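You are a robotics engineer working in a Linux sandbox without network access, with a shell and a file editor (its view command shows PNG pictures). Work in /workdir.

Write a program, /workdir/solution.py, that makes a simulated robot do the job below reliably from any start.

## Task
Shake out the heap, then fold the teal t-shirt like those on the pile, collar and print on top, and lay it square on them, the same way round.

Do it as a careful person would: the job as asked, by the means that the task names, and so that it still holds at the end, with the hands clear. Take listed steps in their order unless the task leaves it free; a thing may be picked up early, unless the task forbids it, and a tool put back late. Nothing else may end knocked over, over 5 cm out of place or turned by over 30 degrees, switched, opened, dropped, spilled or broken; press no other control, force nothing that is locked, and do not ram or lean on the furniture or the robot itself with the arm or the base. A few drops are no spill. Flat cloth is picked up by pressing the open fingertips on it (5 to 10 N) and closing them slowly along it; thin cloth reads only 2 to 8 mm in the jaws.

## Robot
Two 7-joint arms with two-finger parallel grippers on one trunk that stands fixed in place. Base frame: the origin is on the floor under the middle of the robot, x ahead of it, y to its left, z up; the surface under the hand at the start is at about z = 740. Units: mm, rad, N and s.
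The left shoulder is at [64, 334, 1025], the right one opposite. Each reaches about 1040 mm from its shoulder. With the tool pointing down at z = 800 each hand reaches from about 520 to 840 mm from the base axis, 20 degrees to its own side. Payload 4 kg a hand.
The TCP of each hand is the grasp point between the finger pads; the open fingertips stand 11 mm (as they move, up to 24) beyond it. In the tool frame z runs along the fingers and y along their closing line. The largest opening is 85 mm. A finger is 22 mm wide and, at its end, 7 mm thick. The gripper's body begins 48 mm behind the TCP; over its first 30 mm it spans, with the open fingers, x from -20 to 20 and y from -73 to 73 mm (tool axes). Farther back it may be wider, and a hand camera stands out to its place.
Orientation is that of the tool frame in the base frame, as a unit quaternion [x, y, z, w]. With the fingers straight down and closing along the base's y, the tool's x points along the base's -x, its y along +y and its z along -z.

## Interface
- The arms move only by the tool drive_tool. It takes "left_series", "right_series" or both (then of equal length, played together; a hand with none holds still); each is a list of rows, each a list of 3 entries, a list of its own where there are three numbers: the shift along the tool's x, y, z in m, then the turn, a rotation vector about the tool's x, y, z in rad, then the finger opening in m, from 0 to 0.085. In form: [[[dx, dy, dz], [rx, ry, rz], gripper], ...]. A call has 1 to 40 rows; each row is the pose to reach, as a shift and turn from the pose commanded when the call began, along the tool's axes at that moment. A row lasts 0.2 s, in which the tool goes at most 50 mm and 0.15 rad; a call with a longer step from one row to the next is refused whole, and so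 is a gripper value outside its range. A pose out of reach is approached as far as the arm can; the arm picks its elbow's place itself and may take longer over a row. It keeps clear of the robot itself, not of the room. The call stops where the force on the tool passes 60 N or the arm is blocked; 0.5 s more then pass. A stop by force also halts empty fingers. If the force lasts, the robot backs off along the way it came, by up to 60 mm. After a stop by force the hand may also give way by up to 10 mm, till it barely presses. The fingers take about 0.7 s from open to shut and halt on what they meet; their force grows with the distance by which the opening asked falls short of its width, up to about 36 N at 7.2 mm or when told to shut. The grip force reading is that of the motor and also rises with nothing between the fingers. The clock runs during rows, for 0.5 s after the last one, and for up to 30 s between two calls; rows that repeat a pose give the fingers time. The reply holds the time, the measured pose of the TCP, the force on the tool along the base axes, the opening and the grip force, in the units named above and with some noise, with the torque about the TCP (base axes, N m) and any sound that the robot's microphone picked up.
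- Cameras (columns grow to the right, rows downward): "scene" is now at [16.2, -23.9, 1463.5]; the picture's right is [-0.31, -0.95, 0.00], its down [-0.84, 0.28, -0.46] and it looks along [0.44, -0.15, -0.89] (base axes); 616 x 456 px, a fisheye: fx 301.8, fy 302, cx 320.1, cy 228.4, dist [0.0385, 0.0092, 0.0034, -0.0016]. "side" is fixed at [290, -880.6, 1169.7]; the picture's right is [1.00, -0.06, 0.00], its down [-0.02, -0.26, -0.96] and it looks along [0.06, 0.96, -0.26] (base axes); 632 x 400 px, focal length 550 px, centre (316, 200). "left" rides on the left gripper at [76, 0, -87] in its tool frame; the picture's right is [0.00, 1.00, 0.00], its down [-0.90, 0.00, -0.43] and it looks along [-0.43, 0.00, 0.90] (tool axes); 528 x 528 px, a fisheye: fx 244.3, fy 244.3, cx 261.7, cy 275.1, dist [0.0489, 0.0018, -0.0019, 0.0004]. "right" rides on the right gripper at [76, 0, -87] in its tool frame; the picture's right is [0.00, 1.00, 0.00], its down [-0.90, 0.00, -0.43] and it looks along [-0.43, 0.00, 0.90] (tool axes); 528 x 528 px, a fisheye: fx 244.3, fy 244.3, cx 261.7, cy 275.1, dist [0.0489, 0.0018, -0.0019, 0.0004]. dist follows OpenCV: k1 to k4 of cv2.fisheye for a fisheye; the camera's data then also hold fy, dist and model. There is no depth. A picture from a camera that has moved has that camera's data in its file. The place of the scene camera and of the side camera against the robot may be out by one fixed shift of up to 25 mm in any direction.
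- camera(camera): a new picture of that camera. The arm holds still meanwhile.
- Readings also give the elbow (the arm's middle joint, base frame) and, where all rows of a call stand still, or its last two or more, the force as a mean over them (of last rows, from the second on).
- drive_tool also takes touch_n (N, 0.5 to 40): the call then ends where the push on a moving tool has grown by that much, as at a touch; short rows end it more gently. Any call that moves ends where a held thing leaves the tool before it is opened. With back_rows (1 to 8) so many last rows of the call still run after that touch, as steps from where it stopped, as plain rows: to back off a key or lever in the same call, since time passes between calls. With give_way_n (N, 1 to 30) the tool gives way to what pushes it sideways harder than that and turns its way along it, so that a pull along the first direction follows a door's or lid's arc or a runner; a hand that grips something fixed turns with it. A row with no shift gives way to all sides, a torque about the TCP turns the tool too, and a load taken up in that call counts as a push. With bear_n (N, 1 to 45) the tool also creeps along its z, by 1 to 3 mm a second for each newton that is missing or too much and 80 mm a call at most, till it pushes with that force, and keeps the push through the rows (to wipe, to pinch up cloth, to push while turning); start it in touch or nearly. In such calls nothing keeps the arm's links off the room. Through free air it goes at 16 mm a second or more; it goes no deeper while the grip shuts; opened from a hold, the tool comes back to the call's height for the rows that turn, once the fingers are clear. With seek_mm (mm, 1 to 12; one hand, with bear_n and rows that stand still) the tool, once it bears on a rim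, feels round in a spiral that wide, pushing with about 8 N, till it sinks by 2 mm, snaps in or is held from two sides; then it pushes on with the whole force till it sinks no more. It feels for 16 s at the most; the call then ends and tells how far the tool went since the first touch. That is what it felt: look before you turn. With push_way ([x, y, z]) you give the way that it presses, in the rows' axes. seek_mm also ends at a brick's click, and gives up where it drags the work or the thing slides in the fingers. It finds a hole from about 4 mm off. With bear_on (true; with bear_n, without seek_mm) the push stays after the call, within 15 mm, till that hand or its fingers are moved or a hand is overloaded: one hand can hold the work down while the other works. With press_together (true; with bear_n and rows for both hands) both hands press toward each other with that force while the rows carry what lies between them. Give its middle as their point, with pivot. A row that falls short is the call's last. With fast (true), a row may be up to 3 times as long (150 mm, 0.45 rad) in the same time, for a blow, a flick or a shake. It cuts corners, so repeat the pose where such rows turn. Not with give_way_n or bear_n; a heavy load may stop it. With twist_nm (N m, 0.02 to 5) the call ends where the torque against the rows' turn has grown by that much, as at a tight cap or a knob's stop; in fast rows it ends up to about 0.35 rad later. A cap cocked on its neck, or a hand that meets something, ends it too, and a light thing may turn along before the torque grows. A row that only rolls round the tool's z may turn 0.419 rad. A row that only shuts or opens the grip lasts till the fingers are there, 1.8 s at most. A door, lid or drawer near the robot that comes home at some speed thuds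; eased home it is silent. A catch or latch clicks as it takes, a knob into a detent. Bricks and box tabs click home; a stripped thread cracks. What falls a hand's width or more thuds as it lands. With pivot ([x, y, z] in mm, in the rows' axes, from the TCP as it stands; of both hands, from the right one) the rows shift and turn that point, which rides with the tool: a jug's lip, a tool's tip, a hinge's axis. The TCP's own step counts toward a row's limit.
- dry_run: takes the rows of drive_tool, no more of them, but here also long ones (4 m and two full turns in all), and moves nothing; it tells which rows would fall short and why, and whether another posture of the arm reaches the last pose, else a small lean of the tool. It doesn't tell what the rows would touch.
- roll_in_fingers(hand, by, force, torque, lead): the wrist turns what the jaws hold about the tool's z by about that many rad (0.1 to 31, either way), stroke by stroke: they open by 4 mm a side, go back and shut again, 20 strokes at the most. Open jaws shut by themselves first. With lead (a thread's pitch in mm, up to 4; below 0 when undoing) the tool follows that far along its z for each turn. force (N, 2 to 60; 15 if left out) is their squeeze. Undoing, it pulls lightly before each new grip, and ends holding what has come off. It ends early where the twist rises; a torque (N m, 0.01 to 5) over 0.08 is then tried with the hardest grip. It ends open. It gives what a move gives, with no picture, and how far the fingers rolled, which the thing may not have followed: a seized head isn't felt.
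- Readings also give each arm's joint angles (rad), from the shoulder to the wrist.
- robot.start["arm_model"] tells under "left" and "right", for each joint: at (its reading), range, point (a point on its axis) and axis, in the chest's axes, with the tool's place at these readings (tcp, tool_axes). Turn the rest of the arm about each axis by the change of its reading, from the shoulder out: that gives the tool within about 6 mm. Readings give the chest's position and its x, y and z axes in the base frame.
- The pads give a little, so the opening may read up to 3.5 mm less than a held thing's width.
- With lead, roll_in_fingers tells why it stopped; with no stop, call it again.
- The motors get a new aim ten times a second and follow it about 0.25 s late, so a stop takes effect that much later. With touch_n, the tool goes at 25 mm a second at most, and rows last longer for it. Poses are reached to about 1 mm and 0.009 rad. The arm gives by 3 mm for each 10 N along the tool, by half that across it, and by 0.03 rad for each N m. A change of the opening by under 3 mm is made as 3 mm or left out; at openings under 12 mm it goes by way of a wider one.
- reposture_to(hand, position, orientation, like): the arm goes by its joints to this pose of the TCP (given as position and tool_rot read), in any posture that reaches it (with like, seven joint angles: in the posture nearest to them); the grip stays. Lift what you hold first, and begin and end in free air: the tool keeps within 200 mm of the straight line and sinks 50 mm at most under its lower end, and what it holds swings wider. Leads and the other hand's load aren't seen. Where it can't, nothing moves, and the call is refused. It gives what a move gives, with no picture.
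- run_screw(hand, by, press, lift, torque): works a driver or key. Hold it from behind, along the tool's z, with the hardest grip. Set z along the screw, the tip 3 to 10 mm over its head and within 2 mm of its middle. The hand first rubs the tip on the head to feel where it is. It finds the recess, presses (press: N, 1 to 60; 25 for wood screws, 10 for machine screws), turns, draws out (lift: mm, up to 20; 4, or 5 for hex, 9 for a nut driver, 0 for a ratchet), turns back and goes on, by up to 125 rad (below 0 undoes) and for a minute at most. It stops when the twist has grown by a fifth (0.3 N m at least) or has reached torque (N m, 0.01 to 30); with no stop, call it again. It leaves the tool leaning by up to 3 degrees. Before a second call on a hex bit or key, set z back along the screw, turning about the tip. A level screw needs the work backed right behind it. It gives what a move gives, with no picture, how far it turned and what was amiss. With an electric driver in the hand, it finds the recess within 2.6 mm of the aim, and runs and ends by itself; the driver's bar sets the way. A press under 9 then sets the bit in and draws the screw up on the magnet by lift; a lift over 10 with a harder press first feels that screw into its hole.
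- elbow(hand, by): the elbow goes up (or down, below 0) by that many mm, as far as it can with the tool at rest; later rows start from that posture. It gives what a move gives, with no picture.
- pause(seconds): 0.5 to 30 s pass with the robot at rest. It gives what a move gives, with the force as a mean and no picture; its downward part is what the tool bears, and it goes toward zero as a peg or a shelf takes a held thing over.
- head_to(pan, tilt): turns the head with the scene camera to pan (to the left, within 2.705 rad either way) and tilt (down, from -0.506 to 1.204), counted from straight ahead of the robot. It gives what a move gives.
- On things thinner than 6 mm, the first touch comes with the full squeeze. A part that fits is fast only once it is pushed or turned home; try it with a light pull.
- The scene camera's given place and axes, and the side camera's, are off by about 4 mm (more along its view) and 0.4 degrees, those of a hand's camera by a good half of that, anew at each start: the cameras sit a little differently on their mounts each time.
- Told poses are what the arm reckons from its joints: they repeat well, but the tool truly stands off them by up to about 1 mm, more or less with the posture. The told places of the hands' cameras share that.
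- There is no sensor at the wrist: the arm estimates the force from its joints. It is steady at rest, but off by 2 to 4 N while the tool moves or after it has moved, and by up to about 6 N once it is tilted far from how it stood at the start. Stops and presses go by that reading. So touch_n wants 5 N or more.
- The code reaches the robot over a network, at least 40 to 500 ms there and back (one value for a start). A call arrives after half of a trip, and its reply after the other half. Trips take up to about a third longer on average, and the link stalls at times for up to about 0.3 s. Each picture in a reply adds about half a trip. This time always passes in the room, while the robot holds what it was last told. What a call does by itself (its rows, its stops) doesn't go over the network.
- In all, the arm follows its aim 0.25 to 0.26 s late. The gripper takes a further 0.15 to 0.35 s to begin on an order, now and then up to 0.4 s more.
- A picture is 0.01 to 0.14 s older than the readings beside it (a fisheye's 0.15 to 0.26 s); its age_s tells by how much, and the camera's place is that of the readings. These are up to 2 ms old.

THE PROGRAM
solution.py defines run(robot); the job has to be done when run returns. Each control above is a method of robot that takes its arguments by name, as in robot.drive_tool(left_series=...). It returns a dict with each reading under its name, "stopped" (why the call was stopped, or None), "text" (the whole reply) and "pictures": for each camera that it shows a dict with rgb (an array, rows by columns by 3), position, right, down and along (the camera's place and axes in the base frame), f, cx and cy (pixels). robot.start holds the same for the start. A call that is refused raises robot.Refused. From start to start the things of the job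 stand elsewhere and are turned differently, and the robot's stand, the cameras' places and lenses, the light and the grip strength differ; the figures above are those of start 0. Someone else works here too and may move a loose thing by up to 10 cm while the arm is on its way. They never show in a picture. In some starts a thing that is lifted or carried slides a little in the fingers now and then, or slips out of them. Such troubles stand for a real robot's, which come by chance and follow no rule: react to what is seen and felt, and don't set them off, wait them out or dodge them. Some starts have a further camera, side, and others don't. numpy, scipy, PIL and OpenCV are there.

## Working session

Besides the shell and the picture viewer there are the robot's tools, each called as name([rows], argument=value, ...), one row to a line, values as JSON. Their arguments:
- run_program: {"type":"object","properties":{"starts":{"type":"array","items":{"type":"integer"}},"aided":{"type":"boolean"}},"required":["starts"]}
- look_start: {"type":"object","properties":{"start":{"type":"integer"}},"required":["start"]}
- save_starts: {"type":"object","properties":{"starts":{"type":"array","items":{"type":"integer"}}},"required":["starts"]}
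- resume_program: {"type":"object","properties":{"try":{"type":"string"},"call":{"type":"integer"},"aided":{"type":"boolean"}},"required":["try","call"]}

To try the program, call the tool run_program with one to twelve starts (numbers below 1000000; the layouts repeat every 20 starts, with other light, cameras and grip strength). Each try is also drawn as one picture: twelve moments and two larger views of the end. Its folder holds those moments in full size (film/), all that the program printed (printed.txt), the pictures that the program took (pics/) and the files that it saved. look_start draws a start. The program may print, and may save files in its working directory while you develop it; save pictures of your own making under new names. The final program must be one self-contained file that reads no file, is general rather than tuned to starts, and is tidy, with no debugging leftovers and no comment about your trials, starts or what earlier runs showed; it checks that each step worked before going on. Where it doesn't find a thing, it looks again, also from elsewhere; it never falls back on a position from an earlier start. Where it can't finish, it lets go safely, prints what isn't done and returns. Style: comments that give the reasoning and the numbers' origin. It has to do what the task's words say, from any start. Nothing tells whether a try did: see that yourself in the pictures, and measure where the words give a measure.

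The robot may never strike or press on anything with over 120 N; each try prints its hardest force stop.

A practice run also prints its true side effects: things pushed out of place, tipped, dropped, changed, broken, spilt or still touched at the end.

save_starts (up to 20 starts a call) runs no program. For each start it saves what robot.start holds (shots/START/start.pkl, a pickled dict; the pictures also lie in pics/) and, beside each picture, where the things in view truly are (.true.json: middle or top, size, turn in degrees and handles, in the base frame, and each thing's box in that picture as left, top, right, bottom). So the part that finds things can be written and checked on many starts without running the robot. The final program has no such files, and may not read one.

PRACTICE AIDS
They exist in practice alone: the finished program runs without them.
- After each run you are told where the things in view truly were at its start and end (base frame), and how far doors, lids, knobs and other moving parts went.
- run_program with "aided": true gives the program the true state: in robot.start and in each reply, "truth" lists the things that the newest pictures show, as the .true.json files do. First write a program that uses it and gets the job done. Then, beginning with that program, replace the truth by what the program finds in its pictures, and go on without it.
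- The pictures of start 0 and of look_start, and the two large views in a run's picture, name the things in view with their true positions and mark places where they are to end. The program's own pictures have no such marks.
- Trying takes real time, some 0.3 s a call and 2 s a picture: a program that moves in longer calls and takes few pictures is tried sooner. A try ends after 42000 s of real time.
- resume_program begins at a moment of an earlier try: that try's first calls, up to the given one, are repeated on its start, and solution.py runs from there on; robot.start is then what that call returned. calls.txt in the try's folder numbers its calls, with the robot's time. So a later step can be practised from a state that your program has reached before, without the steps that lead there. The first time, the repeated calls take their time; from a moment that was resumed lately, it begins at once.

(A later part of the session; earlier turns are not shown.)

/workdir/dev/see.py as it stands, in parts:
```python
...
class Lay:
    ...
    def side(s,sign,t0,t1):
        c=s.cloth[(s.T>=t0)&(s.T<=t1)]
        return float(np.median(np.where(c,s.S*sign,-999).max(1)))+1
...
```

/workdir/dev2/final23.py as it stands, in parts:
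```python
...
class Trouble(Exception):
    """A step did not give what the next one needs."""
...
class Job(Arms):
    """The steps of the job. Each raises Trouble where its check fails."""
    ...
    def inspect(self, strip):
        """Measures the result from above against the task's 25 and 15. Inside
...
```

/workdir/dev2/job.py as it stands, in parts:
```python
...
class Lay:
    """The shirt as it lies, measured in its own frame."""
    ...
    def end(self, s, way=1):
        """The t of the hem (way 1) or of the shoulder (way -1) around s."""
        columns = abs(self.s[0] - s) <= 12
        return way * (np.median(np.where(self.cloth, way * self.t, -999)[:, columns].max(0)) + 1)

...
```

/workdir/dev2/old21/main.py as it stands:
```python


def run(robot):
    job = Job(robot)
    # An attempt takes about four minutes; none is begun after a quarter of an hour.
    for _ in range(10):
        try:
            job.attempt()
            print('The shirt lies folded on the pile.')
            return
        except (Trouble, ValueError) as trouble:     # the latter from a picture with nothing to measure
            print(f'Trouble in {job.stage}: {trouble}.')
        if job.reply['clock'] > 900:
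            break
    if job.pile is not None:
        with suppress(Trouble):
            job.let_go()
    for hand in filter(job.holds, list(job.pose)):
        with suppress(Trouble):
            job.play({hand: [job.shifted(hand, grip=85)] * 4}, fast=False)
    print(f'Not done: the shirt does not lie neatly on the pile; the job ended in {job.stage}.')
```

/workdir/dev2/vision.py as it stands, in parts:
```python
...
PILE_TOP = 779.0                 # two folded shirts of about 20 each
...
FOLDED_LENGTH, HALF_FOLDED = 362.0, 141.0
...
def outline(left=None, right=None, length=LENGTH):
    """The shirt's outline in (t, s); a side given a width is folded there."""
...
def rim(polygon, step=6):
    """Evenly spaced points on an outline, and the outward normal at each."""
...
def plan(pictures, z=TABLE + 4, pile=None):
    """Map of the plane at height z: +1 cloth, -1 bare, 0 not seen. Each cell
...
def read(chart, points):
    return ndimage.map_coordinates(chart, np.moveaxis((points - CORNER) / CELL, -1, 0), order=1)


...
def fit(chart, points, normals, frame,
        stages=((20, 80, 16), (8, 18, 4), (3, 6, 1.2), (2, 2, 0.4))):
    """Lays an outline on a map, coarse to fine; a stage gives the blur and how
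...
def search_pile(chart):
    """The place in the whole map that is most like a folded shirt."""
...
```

View /workdir/view/close241.png

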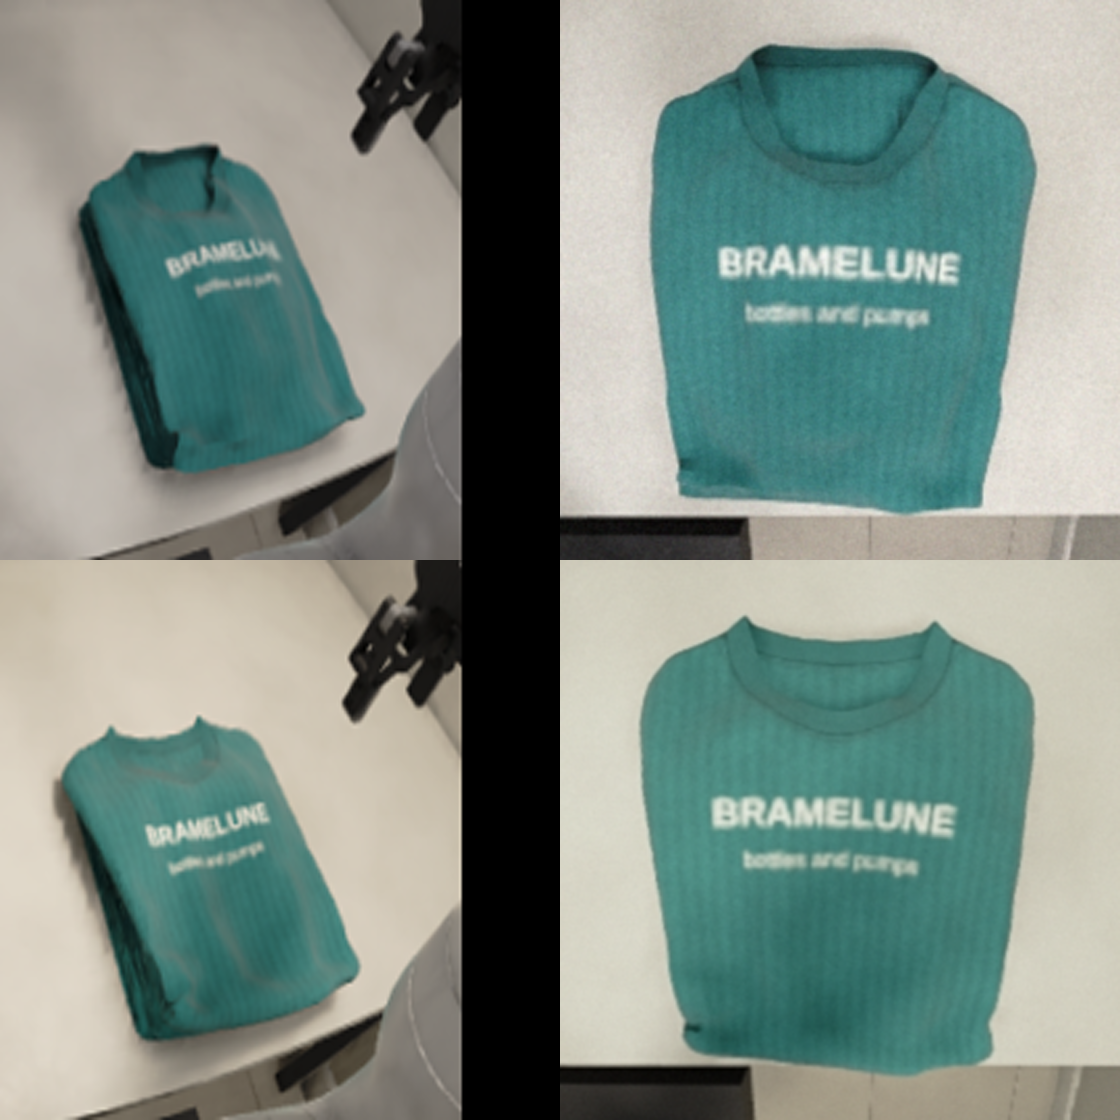

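```bash
cd /workdir/dev2; cat final.sh; echo ------; cat job.py
```

```text
cd /workdir/dev2; cat vision.py motion.py job.py main.py > /workdir/solution.py
------


# --------------------------------------------------------------------- job
PARKED = {'left': [430, 420, 1060], 'right': [430, -620, 1060]}   # out of the other's way
REACHING = [0.4, 1.0, 0.0, 1.1, 0.6, 0.5, -0.9]  # joint angles: hand far ahead, elbow on top
UPPER, LOWER = (80, 200), (520, 620)             # ranges of t where the sides are measured
STRIP = 2 * HALF_FOLDED - 4                      # width with both sides folded


class Lay:
    """The shirt as it lies, measured in its own frame."""

    def __init__(self, chart, frame):
        self.frame = frame
        self.print = print_on(chart, frame)
        self.t, self.s = np.meshgrid(np.arange(-60, 780, CELL), np.arange(-420, 421, CELL), indexing='ij')
        self.cloth = largest(read(chart, frame.at(self.t, self.s)) > 0)

    def edge(self, side, t0, t1, share=50):
        """How far out the cloth reaches on that side between t0 and t1: at
        least (share 0), as a rule (50) or at most (100)."""
        rows = (self.t[:, 0] >= t0) & (self.t[:, 0] <= t1)
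        return np.percentile(np.where(self.cloth, side * self.s, -999)[rows].max(1), share) + 1

    def end(self, s, way=1):
        """The t of the hem (way 1) or of the shoulder (way -1) around s."""
        columns = abs(self.s[0] - s) <= 12
        return way * (np.median(np.where(self.cloth, way * self.t, -999)[:, columns].max(0)) + 1)

    def pleats(self, picture, z):
        """The area in mm2 of lengthwise pleats above the print. Their flanks shade
        by over 1.5 % a mm, several times as much as the knit's ribs. The shirt's
        rounded edge and the two ends of the neck band do too, and are left out."""
        pixels = project(picture, np.dstack([self.frame.at(self.t, self.s), np.full(self.t.shape, z)]))
        brightness = sample(np.log1p(picture['rgb'][..., 1].astype(np.float32)), pixels)
        shading = abs(ndimage.gaussian_filter(brightness, (3, 1.5), order=(0, 1))) / CELL
        above, aside = self.print[0] - self.t, abs(self.s - self.print[1])
        plain = ((cv2.erode(self.cloth.astype(np.uint8), disc(16)) > 0) & (above > 22)
                 & ~((above > 85) & (aside > 35) & (aside < 100)))
        return (shading[plain] > max(0.015, 5 * np.median(shading[plain]))).sum() * CELL ** 2


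class Job(Arms):
    """The steps of the job. Each raises Trouble where its check fails."""

    def __init__(self, robot):
        super().__init__(robot)
        self.pile = None
        self.neck = None                         # its frame, side and height, while known
        self.stage = 'shaking out'

    # -- looking
    def view(self, place):
        """A picture from the right hand's camera, which rides 76 ahead of the
        fingers, held 450 over that place."""
        self.move(right=self.at('right', [place[0] - 76, place[1], 1090], camera=0, grip=85), step=90, hold=1)
        self.unwind('right')
        return self.look('right')

    def find_pile(self):
        """Searches for the pile, then measures it from straight above, where
        its outline is that at about 20 below its top."""
        points, normals = rim(outline(HALF_FOLDED, HALF_FOLDED, FOLDED_LENGTH))
        places = [(480, -480), (480, -800), (760, -480), (480, -120)]
        if self.pile is not None:
            places.insert(0, self.pile.at(FOLDED_LENGTH / 2, 0))
        for place in places:
            with suppress(Trouble):
                for _ in range(3):
                    chart = plan([self.view(place)], PILE_TOP - 20)
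                    pile, score = fit(chart, points, normals, search_pile(chart))
                    middle = pile.at(FOLDED_LENGTH / 2, 0)
                    if score > 0.5 and np.linalg.norm(middle - place) < 40:
                        self.pile = pile
                        return
                    place = middle
        raise Trouble('the pile was not found')

    def find_shirt(self):
        """The loose shirt's patch on the table."""
        for place in (450, -150), (750, -150), (750, -550), (450, -850):
            pictures = [self.view(place)]
            with suppress(Trouble):
                pictures.append(self.view(GRID[cloth_in(plan(pictures, pile=self.pile))].mean(0)))
                return cloth_in(plan(pictures, TABLE + 10, self.pile))
        raise Trouble('the shirt was not found on the table')

    def measure(self, guess, left=None, right=None):
        """The shirt as it lies, and whether its collar and shoulders are there.
        left and right are the half widths of sides that are folded already."""
        y = guess.origin[1]
        (lx, ly), (rx, ry) = (self.pose[hand][:2] for hand in HANDS)
        try:
            self.move(step=90,
                      left=[self.at('left', [np.clip(lx, 380, 680), max(ly, y + 150), 950]),
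                            self.at('left', PARKED['left'], 0)],
                      right=[self.at('right', [np.clip(rx, 380, 680), min(ry, y - 100), 950]),
                             self.at('right', [370, y, 1090], camera=0, grip=85)])
            self.unwind('left')
        except Trouble:
            # A straight wrist may bend the wrong way from there, and meet its
            # stop. That does the shirt no harm, so the arms are just set straight.
            self.let_go()
        chart = plan([self.view((x, y)) for x in (446, 760)], pile=self.pile)    # one for each half
        points, normals = rim(outline(left, right))
        frame, _ = fit(chart, points, normals, guess)
        # The sleeves and sides lie as they please; the collar tells the middle.
        collar = (points[:, 0] < 50) & (abs(points[:, 1]) < 125)
        frame, score = fit(chart, points[collar], normals[collar], frame, ((6, 30, 0), (3, 6, 0), (2, 2, 0)))
        lay, flat = Lay(chart, frame), score > 0.4
        self.neck = (frame, -1 if lay.print else 1, TABLE) if flat else None
        return lay, flat

    def lane(self):
        """The y midway between the table's left edge and the pile, but such
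        that the body stays on the table and both arms reach along it."""
        edge = self.pile.at([0, FOLDED_LENGTH], HALF_FOLDED)[:, 1].max()
        return np.clip((TABLE_LEFT + edge) / 2, -130, TABLE_LEFT - HALF_BODY - 9)

    # -- shaking out
    def take_end(self):
        """The right hand pinches the shirt's loose end."""
        t, s = self.pile.local(GRID)
        # On the table, within reach, and with room for the open jaws.
        usable = ((GRID[..., 0] > TABLE_FRONT + 25) & (GRID[..., 1] < TABLE_LEFT - 10)
                  & (np.linalg.norm(GRID - SHOULDERS['right'][:2], axis=2) < 900)
                  & ((t < -55) | (abs(s) > HALF_FOLDED + 35)))
        for _ in range(4):
            cloth = self.find_shirt()
            if not (cloth & usable).any():
                raise Trouble('the shirt lies out of reach')
            tip = loose_end(cloth, usable)
            spot, outward = corner_of(cloth, tip, 18)
            self.move(right=self.over('right', [*spot, 930], heading(outward) + 90, 85), step=90, hold=1)
            # It may have been moved meanwhile: is the tip still the tip?
            chart = plan([self.look('right')], TABLE + 10, self.pile) * usable
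            on, beyond = read(chart, np.array([spot, tip + 25 * outward]))
            if on > 0 >= beyond:
                self.move(right=self.over('right', [*spot, 800], heading(outward) + 90))
                return self.pinch('right')
        raise Trouble('the shirt does not stay in place')

    def take_neck(self, frame, side, surface):
        """The right hand pinches the neck point on that side."""
        spot = frame.at(30, side * 85)
        self.move(step=90, right=[self.over('right', [*spot, z], frame.angle + 90)
                                  for z in (950, surface + 60)])
        self.pinch('right', surface=surface)

    def lowest(self, axis):
        """The camera's place and a point on its ray to 25 above the lowest tip
        of the hanging shirt, which is sought in the upright plane of the axis."""
        picture = self.look('left')
        sideways = towards(heading(axis - picture['position'][:2]) + 90)
        z, s = np.meshgrid(np.arange(930, 1450, CELL), np.arange(-250, 250, CELL), indexing='ij')
        points = np.dstack([axis + s[..., None] * sideways, z])
        cloth = largest(sample(tealness(picture), project(picture, points)) > 0)
        row = cloth.any(1).argmax()
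        if cloth[:-20].sum() < 500:
            raise Trouble('no tip hangs down from the right hand')
        labels, _ = ndimage.label(cloth[:row + 13])
        return picture['position'], points[row + 12, labels[-1] == labels[row].max()].mean(0)

    def take_lowest(self):
        """The lowest point of a hanging shirt is a corner, and if it hangs by a
        corner, the one opposite. The left hand takes it from the side, and the
        two hands stretch the shirt out level. Returns how far apart they are."""
        # Both arms reach this upright axis. At 1780 the shirt's diagonal of 790
        # ends at the height of the left shoulder, where that hand can be level.
        axis = np.array([600.0, -200.0])
        eye = np.r_[axis, 1070]

        def beside(spot, back, azimuth=-80):
            # Level, with the camera underneath, clear of the cloth.
            return np.array([*(spot[:2] - back * towards(azimuth)), spot[2], azimuth, 0, -180, 85])

        height = self.pose['right'][Z]
        self.move(right=[self.shifted('right', [0, 0, 140])]
                  + [self.at('right', [*axis, z], roll=0) for z in (height + 410, 1450, 1780)],
                  left=[self.at('left', [480, 280, 1060], roll=-100, grip=85),
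                        [560, 245, 1040, -90, 75, -180, 85], [600, 130, 1045, -90, 35, -180, 85],
                        beside(eye, 217, -95)], step=70)
        self.shake('right')
        rays = []
        for azimuth, hold in ((-100, 5), (-65, 1)):      # the first waits out the swing
            self.move(left=beside(eye, 137, azimuth), hold=hold)
            rays.append(self.lowest(axis))
        (a, p), (b, q) = rays
        i, j = np.linalg.lstsq(np.c_[p - a, b - q], b - a, rcond=None)[0]
        tip = (a + i * (p - a) + b + j * (q - b)) / 2
        # Hung by the hem it ends in the broad line of the shoulder, where the
        # views may mistake one bulge for another. Jaws that go through the axis
        # a little higher up are sure to meet cloth.
        tries = [(tip, 67, -26)] if np.linalg.norm(tip[:2] - axis) < 130 else []
        for spot, start, end in tries + [(np.r_[axis, max(p[2], q[2]) + 30], 150, -60)]:
            self.move(left=[beside(spot, start), beside(spot, end)])
            self.move(left=self.shifted('left', grip=0), hold=2)
            if self.holds('left'):
                break
            self.move(left=beside(spot, 150))
        self.check_hold(*HANDS)
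        span = np.linalg.norm(self.pose['right'][:3] - spot) - 12
        self.move(left=[self.at('left', [580, 50, spot[2] + 90], -180, azimuth=-80, slope=45),
                        self.at('left', [520, 220, 1330], -90)],
                  right=[self.at('right', [560, -340, 1560], -45),
                         self.at('right', [520, 280 - span, 1330], -90)], step=70)
        self.check_hold(*HANDS)
        return span

    def trail(self, span):
        """Stretched along its diagonal and drawn away from the robot, the shirt
        trails a third corner on the table. Returns the hand that has the hem,
        which is the one nearer to that corner, and how far the corner trails."""
        ys = (250, 250 - span)
        self.sweep(ys, [(520, 1330)] * 3, step=45)
        self.sweep(ys, [(380, 1300), (400, 1200), (800, 930)])
        self.check_hold(*HANDS)
        # The head camera's place may be out by 25, so keep well off the pile.
        chart = plan([self.look('scene')]) * (self.pile.local(GRID)[1] > HALF_FOLDED + 50)
        x, y = extreme(cloth_in(chart), [-1, 0])
        return 'left' if y > np.mean(ys) else 'right', 800 - x

    def put_down(self, hand, then):
        """One hand puts its corner down, and goes to that place with open jaws."""
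        self.move(step=70, **{hand: self.at(hand, self.pose[hand][:3] - [0, 90 * SIDE[hand], 120])})
        self.move(hold=2, **{hand: self.shifted(hand, grip=50)})
        self.move(step=90, hold=1, **{hand: [self.shifted(hand, [0, 0, 140]),
                                             self.at(hand, then, camera=0, grip=85)]})

    def take_trailing(self, hand, hem_hand):
        """One hand takes the trailing corner instead of its own."""
        self.put_down(hand, [500, 0 if hem_hand == 'left' else -170, 1000])
        cloth = cloth_in(plan([self.look(hand)], pile=self.pile))
        spot, outward = corner_of(cloth, extreme(cloth, [-1, 0.25 * SIDE[hem_hand]]))
        self.move(step=70, **{hand: self.over(hand, [*spot, 790], heading(outward) + 90)})
        self.pinch(hand)

    def take_sleeves(self):
        """Gets a sleeve into each hand, and returns the hand that came last.
        Held by a sleeve and the hem corner opposite, the shirt trails the other
        sleeve, by 240 to 380. Held by anything else it trails some other corner
        a shorter way, and is hung up anew by that one.

        Which side each hand has decides which face ends on top. So a shirt whose
        collar has been seen is taken by the neck point that brings the print up."""
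        neck, self.neck = self.neck, None
        if neck:
            self.take_neck(*neck)
        else:
            self.take_end()
        for by_neck in (neck, None, None):
            hem_hand, trailing = self.trail(self.take_lowest())
            if trailing > 210 and not by_neck:
                self.take_trailing(hem_hand, hem_hand)
                return hem_hand
            self.put_down('left', PARKED['left'])
            self.take_trailing('right', hem_hand)
        raise Trouble('no sleeve comes free')

    def lay_by_sleeves(self, last):
        """Hung by both sleeves and laid away from the robot, the shirt shows
        its hem corners. The rolls are those that leave the sleeves untwisted."""
        y = self.lane()
        rolls = {'left': 90 * SIDE[last], 'right': -90}
        self.move(step=70, **{hand: [self.shifted(hand, [0, 0, 120 if hand == last else 70]),
                                     self.at(hand, [520, y + 300 * SIDE[hand], 1420], rolls[hand])]
                              for hand in HANDS})
        ys = (y + 325, y - 325)                      # the sleeve tips are 710 apart, less the grips
        self.sweep(ys, [(520, 1420)] * 4, step=45)
        ys = self.eased(ys)
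        self.sweep(ys, [(520, 1420)], step=45)
        self.shake(*HANDS)
        # The hem meets the table at its front edge, and the rest is drawn off it.
        self.sweep(ys, [(300, 1360), (250, 1280), (280, 1190), (560, 890), (800, 800), (815, 765)])
< truncated lines 278-283 >
...nd], 1020], camera=0, grip=85)
                                      for hand in HANDS})
        for hand in HANDS:
            self.unwind(hand)
        cloth = cloth_in(plan([self.look(hand) for hand in HANDS], pile=self.pile))
        spots = {hand: corner_of(cloth, extreme(cloth, [-1, 0.8 * SIDE[hand]]), 25)[0] for hand in HANDS}
        hem = spots['left'] - spots['right']
        if not 380 < np.linalg.norm(hem) < 480:      # 476, less the grips
            raise Trouble('the hem does not lie open')
        self.move(step=90, **{hand: [self.at(hand, [*spots[hand], z], camera=heading(-SIDE[hand] * hem),
                                             grip=PINCH, slope=90) for z in (850, 790)] for hand in HANDS})
        self.pinch(*HANDS)
        self.neck = None

    def lay_by_hem(self):
        """Hung by the hem, the collar falls open. It is set down at the back of
        the table, and the hem comes down towards the robot at 45 degrees, which
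        unrolls the shirt without dragging it. Returns where it should lie."""
        y = self.lane()
        ys = (y + 221, y - 221)                      # the grips are about 17 in from the hem's ends
        self.move(step=70, **{hand: [self.shifted(hand, [0, 0, 120]),
                                     self.at(hand, [450, end - 5 * SIDE[hand], 1200], 70 * SIDE[hand]),
                                     self.at(hand, [520, end, 1540], 70 * SIDE[hand])]
                              for hand, end in zip(HANDS, ys)})
        self.shake(*HANDS)
        ys = self.eased(ys)
        self.sweep(ys, [(750, 1500), (900, 1470), (955, 1425)], step=55)
        self.check_hold(*HANDS)
        self.sweep(ys, [(945, 1385), (770, 1210), (600, 1040), (450, 900), (330, 795), (275, 756)], step=55)
        self.release({hand: [-15, 0] for hand in HANDS})
        return Frame([275 + LENGTH - 30, y], 0)      # 30 of its length lie behind the grips

    def shake_out(self):
        """From any state to the shirt flat and face up. Flat is as wide and as
        long as the shirt is, but for ripples that the tucks will draw out."""
        self.lay_by_sleeves(self.take_sleeves())
        for _ in range(2):
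            self.take_hem()
            lay, flat = self.measure(self.lay_by_hem())
            if flat and not lay.print:
                raise Trouble('the shirt lies face down')
            widths = [lay.edge(1, t, t + 60) + lay.edge(-1, t, t + 60) for t in (330, 450, 570)]
            if flat and min(widths) > 2 * HALF_BODY - 35 and lay.end(0) > LENGTH - 60:
                return lay
        raise Trouble('the shirt does not lie flat')

    # -- folding
    def tuck(self, lay, side, at_shoulder, at_hem, slide):
        """Folds one side under. The hands pinch the ends of the fold line and
        lift it up and inwards, so that the side hangs free. They go back the
        same way, which lays it under the body, and on by slide, which draws the
        body smooth. Returns where the shirt should lie."""
        far, near = HANDS[::side]                    # so the arms don't cross
        frame = lay.frame
        shoulder = lay.end(side * min(at_shoulder, lay.edge(side, *UPPER) - 15), -1)
        hem = lay.end(side * min(at_hem, lay.edge(side, *LOWER) - 15))
        spots = {far: frame.at(shoulder + 22, side * at_shoulder), near: frame.at(hem - 22, side * at_hem)}
        line = unit(spots[far] - spots[near])
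        outward = side * np.array([-line[1], line[0]])
        closing = heading(outward)
        hover = self.over(far, [*spots[far], 785], closing)
        hover[SLOPE] = min(hover[SLOPE], 50)         # one slope that reaches all of the way
        # The near wrist ends under the far upper arm. So that arm goes first and
        # turns its elbow up, and the near hand comes in low from its own side.
        waiting = self.over(near, [400, spots[near][1] - 200 * side, 950], closing)
        self.move(step=90, **{far: [self.at(far, [640, spots[far][1] + 120 * side, 980], 0, grip=PINCH),
                                    hover + [-20, 0, 65, 0, 0, 0, 0]], near: [waiting, waiting]})
        self.reposture(far, self.pose[far], REACHING)
        self.move(step=90, hold=1, **{far: [self.pose[far], hover],
                                      near: [self.over(near, [*(spots[near] - back * outward), 785], closing)
                                             for back in (90, 0)]})
        self.pinch(*HANDS)
        taut = {far: 11 * line, near: -11 * line}    # 3 % of stretch keeps the line from sagging
        ridge = PINCH / 2 - 3                        # cloth used up in each flank of the pinch
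        lift = 190                                   # the sleeve, 225 long, still trails
        ways = {hand: [] for hand in HANDS}
        for height, inward, late in ((15, 15, 0), (lift, lift, 0), (lift, lift, 0),
                                     (lift / 2, lift / 2, 0.3), (35, 25, 0.7), (16, 0, 1)):
            for hand in HANDS:
                spot = spots[hand] + taut[hand] + outward * (slide * late - ridge - inward)
                pose = np.r_[spot, TABLE + height, self.pose[hand][3:]]
                if hand == far and height > 15:
                    # Rolled over about the line, this hand swings the sleeve under.
                    roll = Rotation.from_rotvec(np.r_[line, 0] * np.radians(-side * (45 - 5 * late)))
                    pose = with_axes(pose, roll * axes(pose))
                if hand == far:
                    pose[Z] = max(pose[Z], resting(np.r_[pose[:GRIP], 30], TABLE + 3)[Z])
                ways[hand].append(pose)
        self.move(step=40, **{hand: way[:3] for hand, way in ways.items()})
        self.move(step=35, **{hand: way[3:] for hand, way in ways.items()})
        self.release({hand: outward * 14 for hand in HANDS})
        return Frame(frame.origin + outward * slide, frame.angle)

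    def fold_side(self, lay, side, at_shoulder, at_hem):
        """Tucks a side under, again if it stays too wide or a sleeve shows."""
        half = STRIP / 2
        for _ in range(2):
            # The left side goes out to the table's edge, to make room beside the pile.
            slide = max(8, TABLE_LEFT - 25 - lay.frame.at(LENGTH, at_hem)[1]) if side == 1 else 28
            guess = self.tuck(lay, side, at_shoulder, at_hem, slide)
            lay, flat = self.measure(guess, half, None if side == 1 else half)
            if not (flat and lay.print) or lay.edge(side, 80, 620, 5) < min(at_shoulder, at_hem) - 25:
                break
            if lay.edge(side, 60, 640, 98) < max(at_shoulder, at_hem) + 24:
                return lay
        raise Trouble('a side did not fold straight')

    def fold_sides(self, lay):
        """The first side is made narrower, as the second tuck and the lift both
        draw some of it out again. The second side makes up the strip's width, as
        far as that leaves the collar in the middle. The shoulders are left a
        little narrow, as they ease out while they hang."""
        half = STRIP / 2
        lay = self.fold_side(lay, 1, half - 11, half - 6)
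        upper, lower = (np.clip(STRIP - 1 - lay.edge(1, *where), half - 3, half + 17)
                        for where in (UPPER, LOWER))
        return self.fold_side(lay, -1, upper - 6, lower)

    def stack(self, lay):
        """Lifted across its middle, the strip folds in half by its own weight.
        Its two ends are set down at the pile's collar, and the crease is brought
        down towards the robot, so the collar's half comes to lie on top."""
        self.find_pile()
        frame, pile = lay.frame, self.pile
        bite = 60                                    # opening that gathers all four layers
        crease = FOLDED_LENGTH + 18                  # the bend itself uses up the rest
        hang = crease - (bite / 2 - 4)
        left, right = (lay.edge(side, crease - 40, crease + 40) for side in (1, -1))
        middle = (left - right) / 2
        # A hanging flap swings till its weight is under the grip: too near the
        # edge the shoulder widens, too far in the chest pleats. The hands grip
        # a little over half a flap in, and turn inwards as they lift. The left
        # one leans by 60 to reach the pile, so its jaws bite 10 farther out.
        half = {'left': (left + right) / 2 - 65, 'right': (left + right) / 2 - 55}
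        taken, held = {'left': 50, 'right': 9}, {'left': 60, 'right': -9}
        # Carried like this the collar lands about 6 to the left; the aim allows for it.
        goal = Frame(pile.at(0, -3), pile.angle - 1)

        def carry(*stations, step=35, hold=0):
            """Each station is the frame of the crease's middle, its height and the leans."""
            stations = np.array([[*f.origin, z, f.angle, *leans.values()] for f, z, leans in stations])
            ways = {hand: [self.pose[hand]] for hand in HANDS}
            for a, b in zip(stations, stations[1:]):
                count = 2 + int(np.linalg.norm(b[:3] - a[:3]) / (step - 3))
                for x, y, z, angle, *leans in np.linspace(a, b, count)[1:]:
                    here = Frame([x, y], angle)
                    tips = {hand: np.r_[here.at(0, SIDE[hand] * (half[hand] + 4)), z] for hand in HANDS}
                    # Where the left arm is too short, both hands stay back together.
                    arm = tips['left'] - SHOULDERS['left']
                    short = np.r_[unit(arm[:2]), 0] * max(0, np.linalg.norm(arm) - FULL_REACH)
                    for hand, lean in zip(HANDS, leans):
                        tip = tips[hand] - short
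                        ways[hand].append(across(ways[hand][-1], tip, here, *tilt_near(hand, tip, here, lean)))
            self.move(step=step, hold=hold, **{hand: way[1:] for hand, way in ways.items()})

        def on_table(t, z, leans=held):
            return Frame(frame.at(t, middle), frame.angle), TABLE + z, leans

        def on_pile(t, z):
            return Frame(goal.at(t, 0), goal.angle), PILE_TOP + z, held

        def above(hand, z):
            tip = [*frame.at(crease, middle + SIDE[hand] * half[hand]), z]
            return across(self.at(hand, tip, camera=frame.angle - 90, grip=bite), tip, frame, taken[hand], 0)

        self.move(step=90, **{hand: [above(hand, 900), above(hand, 795)] for hand in HANDS})
        self.pinch(*HANDS)
        self.neck = None
        # Rising towards the collar peels the sleeves off the table without a drag.
        lifted, hovering = on_table(crease - 200, 390), on_pile(-8, hang + 35)
        carry(on_table(crease, 0, taken), lifted, step=40, hold=2)
        self.check_hold(*HANDS)
        carry(lifted, on_table(crease - 60, 450), on_pile(60, hang + 55), hovering, hold=6)
        self.check_hold(*HANDS)
        carry(hovering, on_pile(-10, hang), on_pile(hang / 2 - 5, hang / 2),
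              on_pile(hang - 35, 45), on_pile(hang - 2, 18))
        self.release({hand: -pile.up * 14 for hand in HANDS}, 36)
        self.neck = (pile, -1, PILE_TOP + 2)
        self.move(step=90, left=[self.at('left', [380, -250, 950]), self.at('left', PARKED['left'], 0)],
                  right=[self.shifted('right', [0, 0, 120]),
                         self.at('right', [*pile.at(FOLDED_LENGTH / 2 + 76, 0), 1090], camera=0, grip=85)])

    def inspect(self, strip):
        """Measures the result from above against the task's 25 and 15. Inside
        the pile's outline teal lies on teal, so there the print tells where the
        shirt is, and a print narrower than before tells of a pleat."""
        picture, height = self.view(self.pile.at(FOLDED_LENGTH / 2, 0)), PILE_TOP + 14
        lay = Lay(plan([picture], height), self.pile)
        left, right = (lay.edge(side, 0, FOLDED_LENGTH, 98) for side in (1, -1))
        if max(left - HALF_FOLDED, right - HALF_FOLDED, left + right - 2 * HALF_FOLDED,
               lay.end(0) - FOLDED_LENGTH) > 25:
            raise Trouble('the folded shirt juts out over the pile')
        if max(left - lay.edge(1, 40, 340), right - lay.edge(-1, 40, 340)) > 15:
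            raise Trouble('a part of the folded shirt sticks out')
        if lay.print is None:
            raise Trouble('the print is not on top')
        top, middle, width = lay.print
        if abs(middle) > 25 or abs(top - PRINT_TOP) > 25:
            raise Trouble('the folded shirt lies askew')
        if width < 0.92 * strip.print[2] or lay.pleats(picture, height) > 150:      # 30 long by 5 wide
            raise Trouble('the folded shirt is not smooth')

    # -- the whole job
    def park(self, hand):
        """Opens a hand, takes it up and aside, and sets its arm straight."""
        self.move(hold=3, **{hand: self.shifted(hand, grip=50)})
        x, y, z = self.pose[hand][:3]
        clear = [np.clip(x, 380, 680), y + 60 * SIDE[hand], np.clip(z, 950, 1500)]
        with suppress(Trouble):                      # a wound-up arm may fall short
            self.move(step=90, **{hand: [self.shifted(hand, [0, 0, 40 * (z < 950)]),
                                         self.at(hand, clear, grip=85)]})
        self.reposture(hand, self.at(hand, PARKED[hand], 0))

    def lay_down(self, hand):
        """Lowers the shirt into the lane, and draws its end out on to the bare table."""
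        x, y, z = self.pose[hand][:3]
        lane, self.neck = self.lane(), None
        self.move(step=70, **{hand: [self.at(hand, tip, 0) for tip in (
            [np.clip(x, 400, 650), y, np.clip(z, 1200, 1600)], [560, lane, 1600], [640, lane, 1450],
            [680, lane, 1000], [540, lane, 830], [400, lane, 765])]})
        self.release({hand: [-15, 0]})

    def let_go(self):
        """Parks both hands; the last one to hold the shirt first lays it down.
        Should one arm be in the other's way, they go in the other order."""
        def in_turn(hands):
            for hand in hands:
                if list(filter(self.holds, HANDS)) == [hand]:
                    self.lay_down(hand)
                self.park(hand)

        order = sorted(HANDS, key=self.holds)
        try:
            in_turn(order)
        except Trouble:
            in_turn(order[::-1])

    def begin(self):
        """Elbows up and wrists straight, the posture that all poses here assume;
        the head looks along the lane."""
        self.reposture('left', self.at('left', [480, 280, 1060], -100, grip=85))
        self.reposture('right', self.at('right', [404, -480, 1090], camera=0, grip=85))
        self.call(self.robot.head_to, pan=-0.05, tilt=0.68)
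        self.find_pile()

    def attempt(self):
        """The whole job, from the start or from whatever an earlier attempt left."""
        if self.pile is None:
            self.begin()
        else:
            self.let_go()
        self.stage = 'shaking out'
        lay = self.shake_out()
        self.stage = 'folding'
        strip = self.fold_sides(lay)
        self.stage = 'laying on the pile'
        self.stack(strip)
        self.inspect(strip)
```

```bash
cd /workdir/dev2; cat vision.py
```

```text
"""Shakes out a t-shirt, folds it and lays it on the pile of folded ones.

Shaking out: gravity finds the corners. The shirt is hung up by a loose end,
then by two corners, by both sleeves and by the hem, shaken each time, and so
comes down flat beside the pile, face up and with the collar away.

Folding: it stays face up. Lifted along a line, the part beyond that line hangs
down, and it is tucked under as the line is put back. So go both sides, and then,
on the way to the pile, the lower half.

Each step is checked by the jaws' opening or a picture; after a failed one the
shirt is laid down and shaken out anew.
"""
import re
from contextlib import suppress

import cv2
import numpy as np
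from scipy import ndimage
from scipy.spatial.transform import Rotation

# ---------------------------------------------------------------- measures
# Lengths are in mm and angles in degrees unless a name says otherwise.
TABLE = 740.0                    # height of the table top, from the task
TABLE_FRONT, TABLE_LEFT = 185.0, 175.0   # x and y of its edges, as the cameras show them
PILE_TOP = 779.0                 # two folded shirts of about 20 each

# The shirt, measured from above. t runs from the line through the two neck
# points down to the hem, s sideways from the middle of the collar.
LENGTH, HALF_BODY = 690.0, 238.0
FOLDED_LENGTH, HALF_FOLDED = 362.0, 141.0
PRINT_TOP = 160.0
SHOULDER = [(30, 0), (22, 45), (0, 72), (18, 88), (45, 160), (72, 205)]
SLEEVE = [(160, 355), (282, 288), (278, 238)]


class Trouble(Exception):
    """A step did not give what the next one needs."""


# ---------------------------------------------------------------- geometry
def unit(v):
    return np.asarray(v, float) / np.linalg.norm(v)


def heading(v):
    return np.degrees(np.arctan2(v[1], v[0]))


def towards(angle):
    return np.array([np.cos(np.radians(angle)), np.sin(np.radians(angle))])


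def wrap(angle):
    return (angle + 180) % 360 - 180


class Frame:
    """Where a face-up shirt lies: the point between its neck points and the
    heading from hem to collar. s counts to the left of that heading."""

    def __init__(self, origin, angle):
        self.origin, self.angle = np.array(origin, float), float(angle)
        self.up, self.left = towards(angle), towards(angle + 90)

    def at(self, t, s):
        return (self.origin - np.asarray(t, float)[..., None] * self.up
                + np.asarray(s, float)[..., None] * self.left)

    def local(self, points):
        d = np.asarray(points)[..., :2] - self.origin
        return -d @ self.up, d @ self.left


def outline(left=None, right=None, length=LENGTH):
    """The shirt's outline in (t, s); a side given a width is folded there."""
    def half(width):
        if width is None:
            return SHOULDER + SLEEVE + [(length, HALF_BODY)]
        t, s = zip(*SHOULDER)
        return ([p for p in SHOULDER if p[1] < width]
                + [(np.interp(width, s, t), width), (length, width)])
    return np.array(half(left) + [(t, -s) for t, s in half(right)[:0:-1]], float)


def rim(polygon, step=6):
    """Evenly spaced points on an outline, and the outward normal at each."""
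    points, normals = [], []
    for a, b in zip(polygon, np.roll(polygon, -1, 0)):
        n = max(1, round(np.linalg.norm(b - a) / step))
        points.append(a + (b - a) * ((np.arange(n) + 0.5) / n)[:, None])
        normals.append(np.tile(unit([a[1] - b[1], b[0] - a[0]]), (n, 1)))
    return np.vstack(points), np.vstack(normals)


# ------------------------------------------------------------------ vision
CELL = 2.0                       # maps of the table have cells of this size
CORNER = np.array([150.0, -1100.0])
GRID = np.stack(np.meshgrid(np.arange(CORNER[0], 1000, CELL),
                            np.arange(CORNER[1], 260, CELL), indexing='ij'), -1)


def project(picture, points):
    """Pixels of base-frame points in a fisheye picture (OpenCV's model)."""
    d = np.asarray(points, float) - picture['position']
    x, y, z = d @ picture['right'], d @ picture['down'], d @ picture['along']
    r = np.hypot(x, y)
    theta = np.arctan2(r, z)
    scale = theta * np.polyval([*picture['dist'][::-1], 1], theta ** 2) / np.maximum(r, 1e-9)
    return np.stack([picture['cx'] + picture['f'] * x * scale,
                     picture['cy'] + picture['fy'] * y * scale], -1).astype(np.float32)


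def sample(image, pixels):
    return cv2.remap(image, pixels[..., 0], pixels[..., 1], cv2.INTER_LINEAR, borderValue=-1)


def tealness(picture):
    """+1 on the cloth, -1 elsewhere. Teal has far less red than green (0.3 and
    more on this scale) whatever the brightness; the grey room, which is at 0,
    takes out the camera's colour cast."""
    rgb = cv2.GaussianBlur(picture['rgb'].astype(np.float32), (0, 0), 0.7)
    red, green = rgb[..., 0], rgb[..., 1]
    grey = (red > 70) & (green < 240) & (abs(green - red) < 0.2 * green)
    if grey.sum() > 500:
        red = red * np.median(green[grey] / red[grey])
    return np.clip(((green - red) / (green + red + 16) - 0.17) / 0.05, -1, 1)


def plan(pictures, z=TABLE + 4, pile=None):
    """Map of the plane at height z: +1 cloth, -1 bare, 0 not seen. Each cell
    comes from the steepest view. The pile, if given, counts as not seen."""
    points = np.dstack([GRID, np.full(GRID.shape[:2], z)])
    result = np.zeros(GRID.shape[:2], np.float32)
    best = np.zeros(GRID.shape[:2])
    for picture in pictures:
        pixels = project(picture, points)
        across, down = pixels[..., 0] - picture['cx'], pixels[..., 1] - picture['cy']
        rows, columns = picture['rgb'].shape[:2]
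        rays = points - picture['position']
        steep = -rays[..., 2] / np.linalg.norm(rays, axis=2)
        if rows == columns:
            # A hand camera: its image circle, less the rows with the fingers.
            steep *= (np.hypot(across, down) < 250) & (down < 38)
        else:
            steep *= (np.hypot(across, down) < 290) & (abs(down) < rows / 2 - 8)
        if pile is not None:
            # Its foot and its top; the lower shirt juts out at the collar.
            for height in (z, PILE_TOP):
                t, s = pile.local(picture['position']
                                  + rays * (height - picture['position'][2]) / rays[..., 2:])
                steep *= ~((t > -26) & (t < FOLDED_LENGTH + 8) & (abs(s) < HALF_FOLDED + 12))
        better = steep > best
        result[better] = sample(tealness(picture), pixels)[better]
        best[better] = steep[better]
    return result


def read(chart, points):
    return ndimage.map_coordinates(chart, np.moveaxis((points - CORNER) / CELL, -1, 0), order=1)


def disc(radius):
    n = 2 * round(radius / CELL) + 1
    return cv2.getStructuringElement(cv2.MORPH_ELLIPSE, (n, n))


def largest(mask):
    """The largest connected patch, with the print's holes filled."""
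    labels, count = ndimage.label(mask)
    if count == 0:
        return mask
    return ndimage.binary_fill_holes(labels == 1 + np.bincount(labels[labels > 0] - 1).argmax())


def cloth_in(chart):
    """The loose shirt in a map; opening by 4 drops slivers of the pile."""
    cloth = largest(cv2.morphologyEx((chart > 0).astype(np.uint8), cv2.MORPH_OPEN, disc(4)) > 0)
    if cloth.sum() * CELL ** 2 < 120 ** 2:
        raise Trouble('the shirt is not in view')
    return cloth


def fit(chart, points, normals, frame,
        stages=((20, 80, 16), (8, 18, 4), (3, 6, 1.2), (2, 2, 0.4))):
    """Lays an outline on a map, coarse to fine; a stage gives the blur and how
    far to shift and turn. The score is the mean step from cloth to bare across
    the outline: 1.3 for a perfect match, 0 for none."""
    middle = points.mean(0)
    for blur, shift, turn in stages:
        blurred = cv2.GaussianBlur(chart, (0, 0), blur / CELL)
        shifts = np.stack(np.meshgrid(*[np.linspace(-shift, shift, 11)] * 2), -1).reshape(-1, 1, 2)
        options = []
        for angle in frame.angle + np.linspace(-turn, turn, 9 if turn else 1):
            turned = Frame(Frame(frame.at(*middle), angle).at(*-middle), angle)
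            scores = (read(blurred, turned.at(*(points - normals * blur).T) + shifts)
                      - read(blurred, turned.at(*(points + normals * blur).T) + shifts)).mean(1)
            options.append((scores.max(), Frame(turned.origin + shifts[scores.argmax(), 0], angle)))
        score, frame = max(options, key=lambda option: option[0])
    return frame, score


def search_pile(chart):
    """The place in the whole map that is most like a folded shirt."""
    cloth = ndimage.binary_fill_holes(chart > 0)
    coarse = np.where(cloth, 1, -1).astype(np.float32)[::4, ::4]
    offsets = np.stack(np.meshgrid(*[np.arange(-36, 37) * 4 * CELL] * 2, indexing='ij'), -1)
    options = []
    for angle in range(-90, 90, 6):
        t, s = Frame([0, 0], angle).local(offsets)
        beyond = np.maximum(abs(t) - FOLDED_LENGTH / 2, abs(s) - HALF_FOLDED)
        kernel = np.where(beyond < 0, 1, np.where(beyond < 45, -1, 0)).astype(np.float32)
        scores = cv2.filter2D(coarse, -1, kernel / abs(kernel).sum(), borderType=cv2.BORDER_REPLICATE)
        options.append((scores.max(), GRID[::4, ::4].reshape(-1, 2)[scores.argmax()], angle))
    score, middle, angle = max(options, key=lambda option: option[0])
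    if score < 0.5:
        raise Trouble('the pile is not in view')
    # The print, which makes holes in the teal, is on the collar's half.
    t, s = Frame(middle, angle).local(GRID[cloth & (chart < 0)])
    t = t[(abs(t) < FOLDED_LENGTH / 2 - 20) & (abs(s) < HALF_FOLDED - 20)]
    if len(t) and np.median(t) > 0:
        angle = wrap(angle + 180)
    return Frame(middle + towards(angle) * FOLDED_LENGTH / 2, angle)


def corner_of(cloth, tip, inset=20):
    """Where to pinch a corner, and the direction in which it points."""
    points = GRID[cloth]
    outward = unit(tip - points[np.linalg.norm(points - tip, axis=1) < 60].mean(0))
    return tip - inset * outward, outward


def extreme(cloth, direction):
    points = GRID[cloth]
    reach = points @ unit(direction)
    return points[reach > reach.max() - 2].mean(0)


def loose_end(cloth, usable):
    """The usable tip that sticks out farthest from the bulk, which is what a
    disc of over half the shirt's width can sweep. As a rule that is a sleeve."""
    depth = ndimage.distance_transform_edt(cloth)
    out = ndimage.distance_transform_edt(depth < 0.62 * depth.max()) * (cloth & usable)
    tip = GRID.reshape(-1, 2)[out.argmax()]
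    return GRID[(out > out.max() - 2) & (np.linalg.norm(GRID - tip, axis=2) < 25)].mean(0)


def print_on(chart, frame):
    """The white print on the chest, as the t of its top, the s of its middle
    and its width; None if there is no such patch. It covers about 45 cm2."""
    t, s = np.meshgrid(np.arange(110, 260, CELL), np.arange(-112, 113, CELL), indexing='ij')
    white = read(chart, frame.at(t, s)) < 0
    if not 1500 < white.sum() * CELL ** 2 < 9000:
        return None
    right, left = np.percentile(s[white], [2, 98])
    return np.percentile(t[white], 10), (left + right) / 2, left - right
```

```bash
cd /workdir/dev2; cat main.py; ls /workdir/runs | cut -c1-3 | uniq -c | tail -n 12
cat > collar.py <<'EOF'
import sys,glob,json,numpy as np
exec(open('vision.py').read()); exec(open('motion.py').read()); exec(open('job.py').read())
def load(f):
    p=json.load(open(f)); p={k:(np.array(v) if isinstance(v,list) else v) for k,v in p.items()}; p['rgb']=cv2.imread(f[:-4]+'png')[:,:,::-1].copy(); return p
for r in sys.argv[1].split(','):
  for d in sorted(glob.glob(f'/workdir/runs/{r}_*')):
    n=int(d.split('start')[-1]); T=json.load(open(f'/workdir/shots/{n%20}/pics/000_scene.true.json'))['things']
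    t=[t for t in T if t['name'].startswith('folded') and t['centre'][2]>760][0]; a=t['yaw']+90
    F=sorted(glob.glob(d+'/pics/*_right.json')); pic=load(F[-1]); bare=load(F[-2])
    # the pile's frame as the program finds it
    chart=plan([bare],PILE_TOP-20); pts,nrm=rim(outline(HALF_FOLDED,HALF_FOLDED,FOLDED_LENGTH))
    try: pile,sc=fit(chart,pts,nrm,search_pile(chart))
    except Trouble as e: print(r,n,e); continue
    L=Lay(plan([pic],PILE_TOP+14),pile)
    if L.print is None: print(r,n,'no print'); continue
    m=L.print[1]
    pts=[min(L.end(m+side*s,-1) for s in range(60,91,6)) for side in (1,-1)]
    print(r,n,'dip0 %5.1f'%(L.end(0,-1)-np.mean([L.end(s,-1) for s in (72,-72)])),'dip_mid %5.1f'%(L.end(m,-1)-np.mean([L.end(m+s,-1) for s in (72,-72)])),'dip_search %5.1f'%(L.end(m,-1)-np.mean(pts)),'mid',m)
EOF
python3 collar.py 021,023,024
```

```text
def run(robot):
    job = Job(robot)
    # An attempt takes about four minutes; none is begun after twenty.
    for _ in range(10):
        try:
            job.attempt()
            print('The shirt lies folded on the pile.')
            return
        except (Trouble, ValueError) as trouble:     # the latter from a picture with nothing to measure
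            print(f'Trouble in {job.stage}: {trouble}.')
        if job.reply['clock'] > 1200:
            break
    if job.pile is not None:
        with suppress(Trouble):
            job.let_go()
    for hand in filter(job.holds, list(job.pose)):
        with suppress(Trouble):
            job.play({hand: [job.shifted(hand, grip=85)] * 4}, fast=False)
    print(f'Not done: the shirt does not lie neatly on the pile; the job ended in {job.stage}.')
     12 012
     12 014
      1 015
      1 016
     12 017
     12 018
     12 019
      1 020
     12 021
      1 022
     12 023
     12 024Traceback (most recent call last):
  File "/workdir/dev2/collar.py", line 9, in <module>
    F=sorted(glob.glob(d+'/pics/*_right.json')); pic=load(F[-1]); bare=load(F[-2])
                                                          ~^^^^
IndexError: list index out of range
```

```bash
cd /workdir/dev2; for r in 017 018 019 021 022 023 024; do echo $r $(ls /workdir/runs/${r}_*/pics/*_right.json 2>/dev/null | wc -l); done; python3 collar.py 023,024; df -h /workdir | tail -n 1
```

```text
017 0
018 0
019 0
021 0
022 0
023 191
024 180
023 212 dip0  11.0 dip_mid  11.0 dip_search  11.0 mid 1.0
023 213 dip0   7.0 dip_mid  14.0 dip_search  14.5 mid -9.0
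023 214 dip0   9.0 dip_mid  14.0 dip_search  14.0 mid -10.0
023 215 dip0  16.0 dip_mid  16.0 dip_search  16.0 mid 2.0
023 216 dip0   6.0 dip_mid  10.5 dip_search  14.5 mid -15.64
023 217 dip0   6.0 dip_mid  12.0 dip_search  13.0 mid -9.0
023 218 dip0  14.0 dip_mid  14.0 dip_search  14.0 mid 3.0
023 219 dip0   8.0 dip_mid   9.0 dip_search  13.0 mid -4.0
023 221 dip0  14.0 dip_mid  11.5 dip_search  14.0 mid -3.0
023 224 dip0  16.0 dip_mid  16.0 dip_search  16.0 mid 4.0
023 228 dip0  14.0 dip_mid  15.0 dip_search  15.0 mid -3.0
023 231 dip0  14.0 dip_mid  17.0 dip_search  17.0 mid 8.0
024 220 dip0   8.0 dip_mid  10.0 dip_search  10.5 mid -9.0
024 222 dip0   6.0 dip_mid  10.0 dip_search  12.0 mid -15.86
024 223 dip0  15.0 dip_mid  15.0 dip_search  15.0 mid -6.0
024 225 dip0  17.0 dip_mid  17.0 dip_search  17.0 mid -5.0
024 226 dip0  10.0 dip_mid  16.5 dip_search  16.5 mid -7.180000000000064
024 227 dip0  11.0 dip_mid  13.5 dip_search  13.5 mid -3.0
024 229 dip0  11.0 dip_mid  17.0 dip_search  17.5 mid -7.0
024 230 dip0  15.0 dip_mid  15.0 dip_search  15.0 mid -6.0
024 235 dip0  16.0 dip_mid  16.0 dip_search  16.0 mid 2.0
024 236 dip0  17.0 dip_mid  17.0 dip_search  17.0 mid -8.0
024 241 dip0 -11.0 dip_mid -11.0 dip_search  -1.0 mid -5.0
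024 251 dip0   7.0 dip_mid  10.5 dip_search  12.0 mid 7.759999999999991
/dev/vda        252G  5.7G   76G   7% /
```

```bash
cd /workdir/dev2; cp job.py job23.py; python3 - <<'EOF'
s=open('job.py').read()
old="""            raise Trouble('the folded shirt is not smooth')
"""
new=old+"""        # The back of a flat collar dips between the neck points, 72 to either side.
        if lay.end(middle, -1) < np.mean([lay.end(middle + s, -1) for s in (72, -72)]):
            raise Trouble('the collar stands up')
"""
assert s.count(old)==1
open('job.py','w').write(s.replace(old,new))
EOF
sh final.sh; cp /workdir/solution.py final25.py; diff final23.py final25.py; python3 -m py_compile final25.py && echo compiled
cat > insp.py <<'EOF'
import sys,glob,json
exec(open('/workdir/solution.py').read())
def load(f):
    p=json.load(open(f)); p={k:(np.array(v) if isinstance(v,list) else v) for k,v in p.items()}; p['rgb']=cv2.imread(f[:-4]+'png')[:,:,::-1].copy(); return p
class S: print=(0,0,172)
for r in sys.argv[1].split(','):
  for d in sorted(glob.glob(f'/workdir/runs/{r}_*')):
    F=sorted(glob.glob(d+'/pics/*_right.json')); pic=load(F[-1]); bare=load(F[-2])
    chart=plan([bare],PILE_TOP-20); pts,nrm=rim(outline(HALF_FOLDED,HALF_FOLDED,FOLDED_LENGTH))
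    j=Job.__new__(Job); j.pile,_=fit(chart,pts,nrm,search_pile(chart)); j.view=lambda place: pic
    try: j.inspect(S); print(d[-3:],'ok',end='; ')
    except Trouble as e: print(d[-3:],e,end='; ')
EOF
python3 insp.py 023,024
```

```text
1018a1019,1021
>         # The back of a flat collar dips between the neck points, 72 to either side.
>         if lay.end(middle, -1) < np.mean([lay.end(middle + s, -1) for s in (72, -72)]):
>             raise Trouble('the collar stands up')
compiled
212 ok; 213 ok; 214 ok; 215 ok; 216 ok; 217 ok; 218 ok; 219 ok; 221 ok; 224 ok; 228 ok; 231 ok; 220 ok; 222 ok; 223 ok; 225 ok; 226 ok; 227 ok; 229 ok; 230 ok; 235 ok; 236 ok; 241 the collar stands up; 251 ok; 
```

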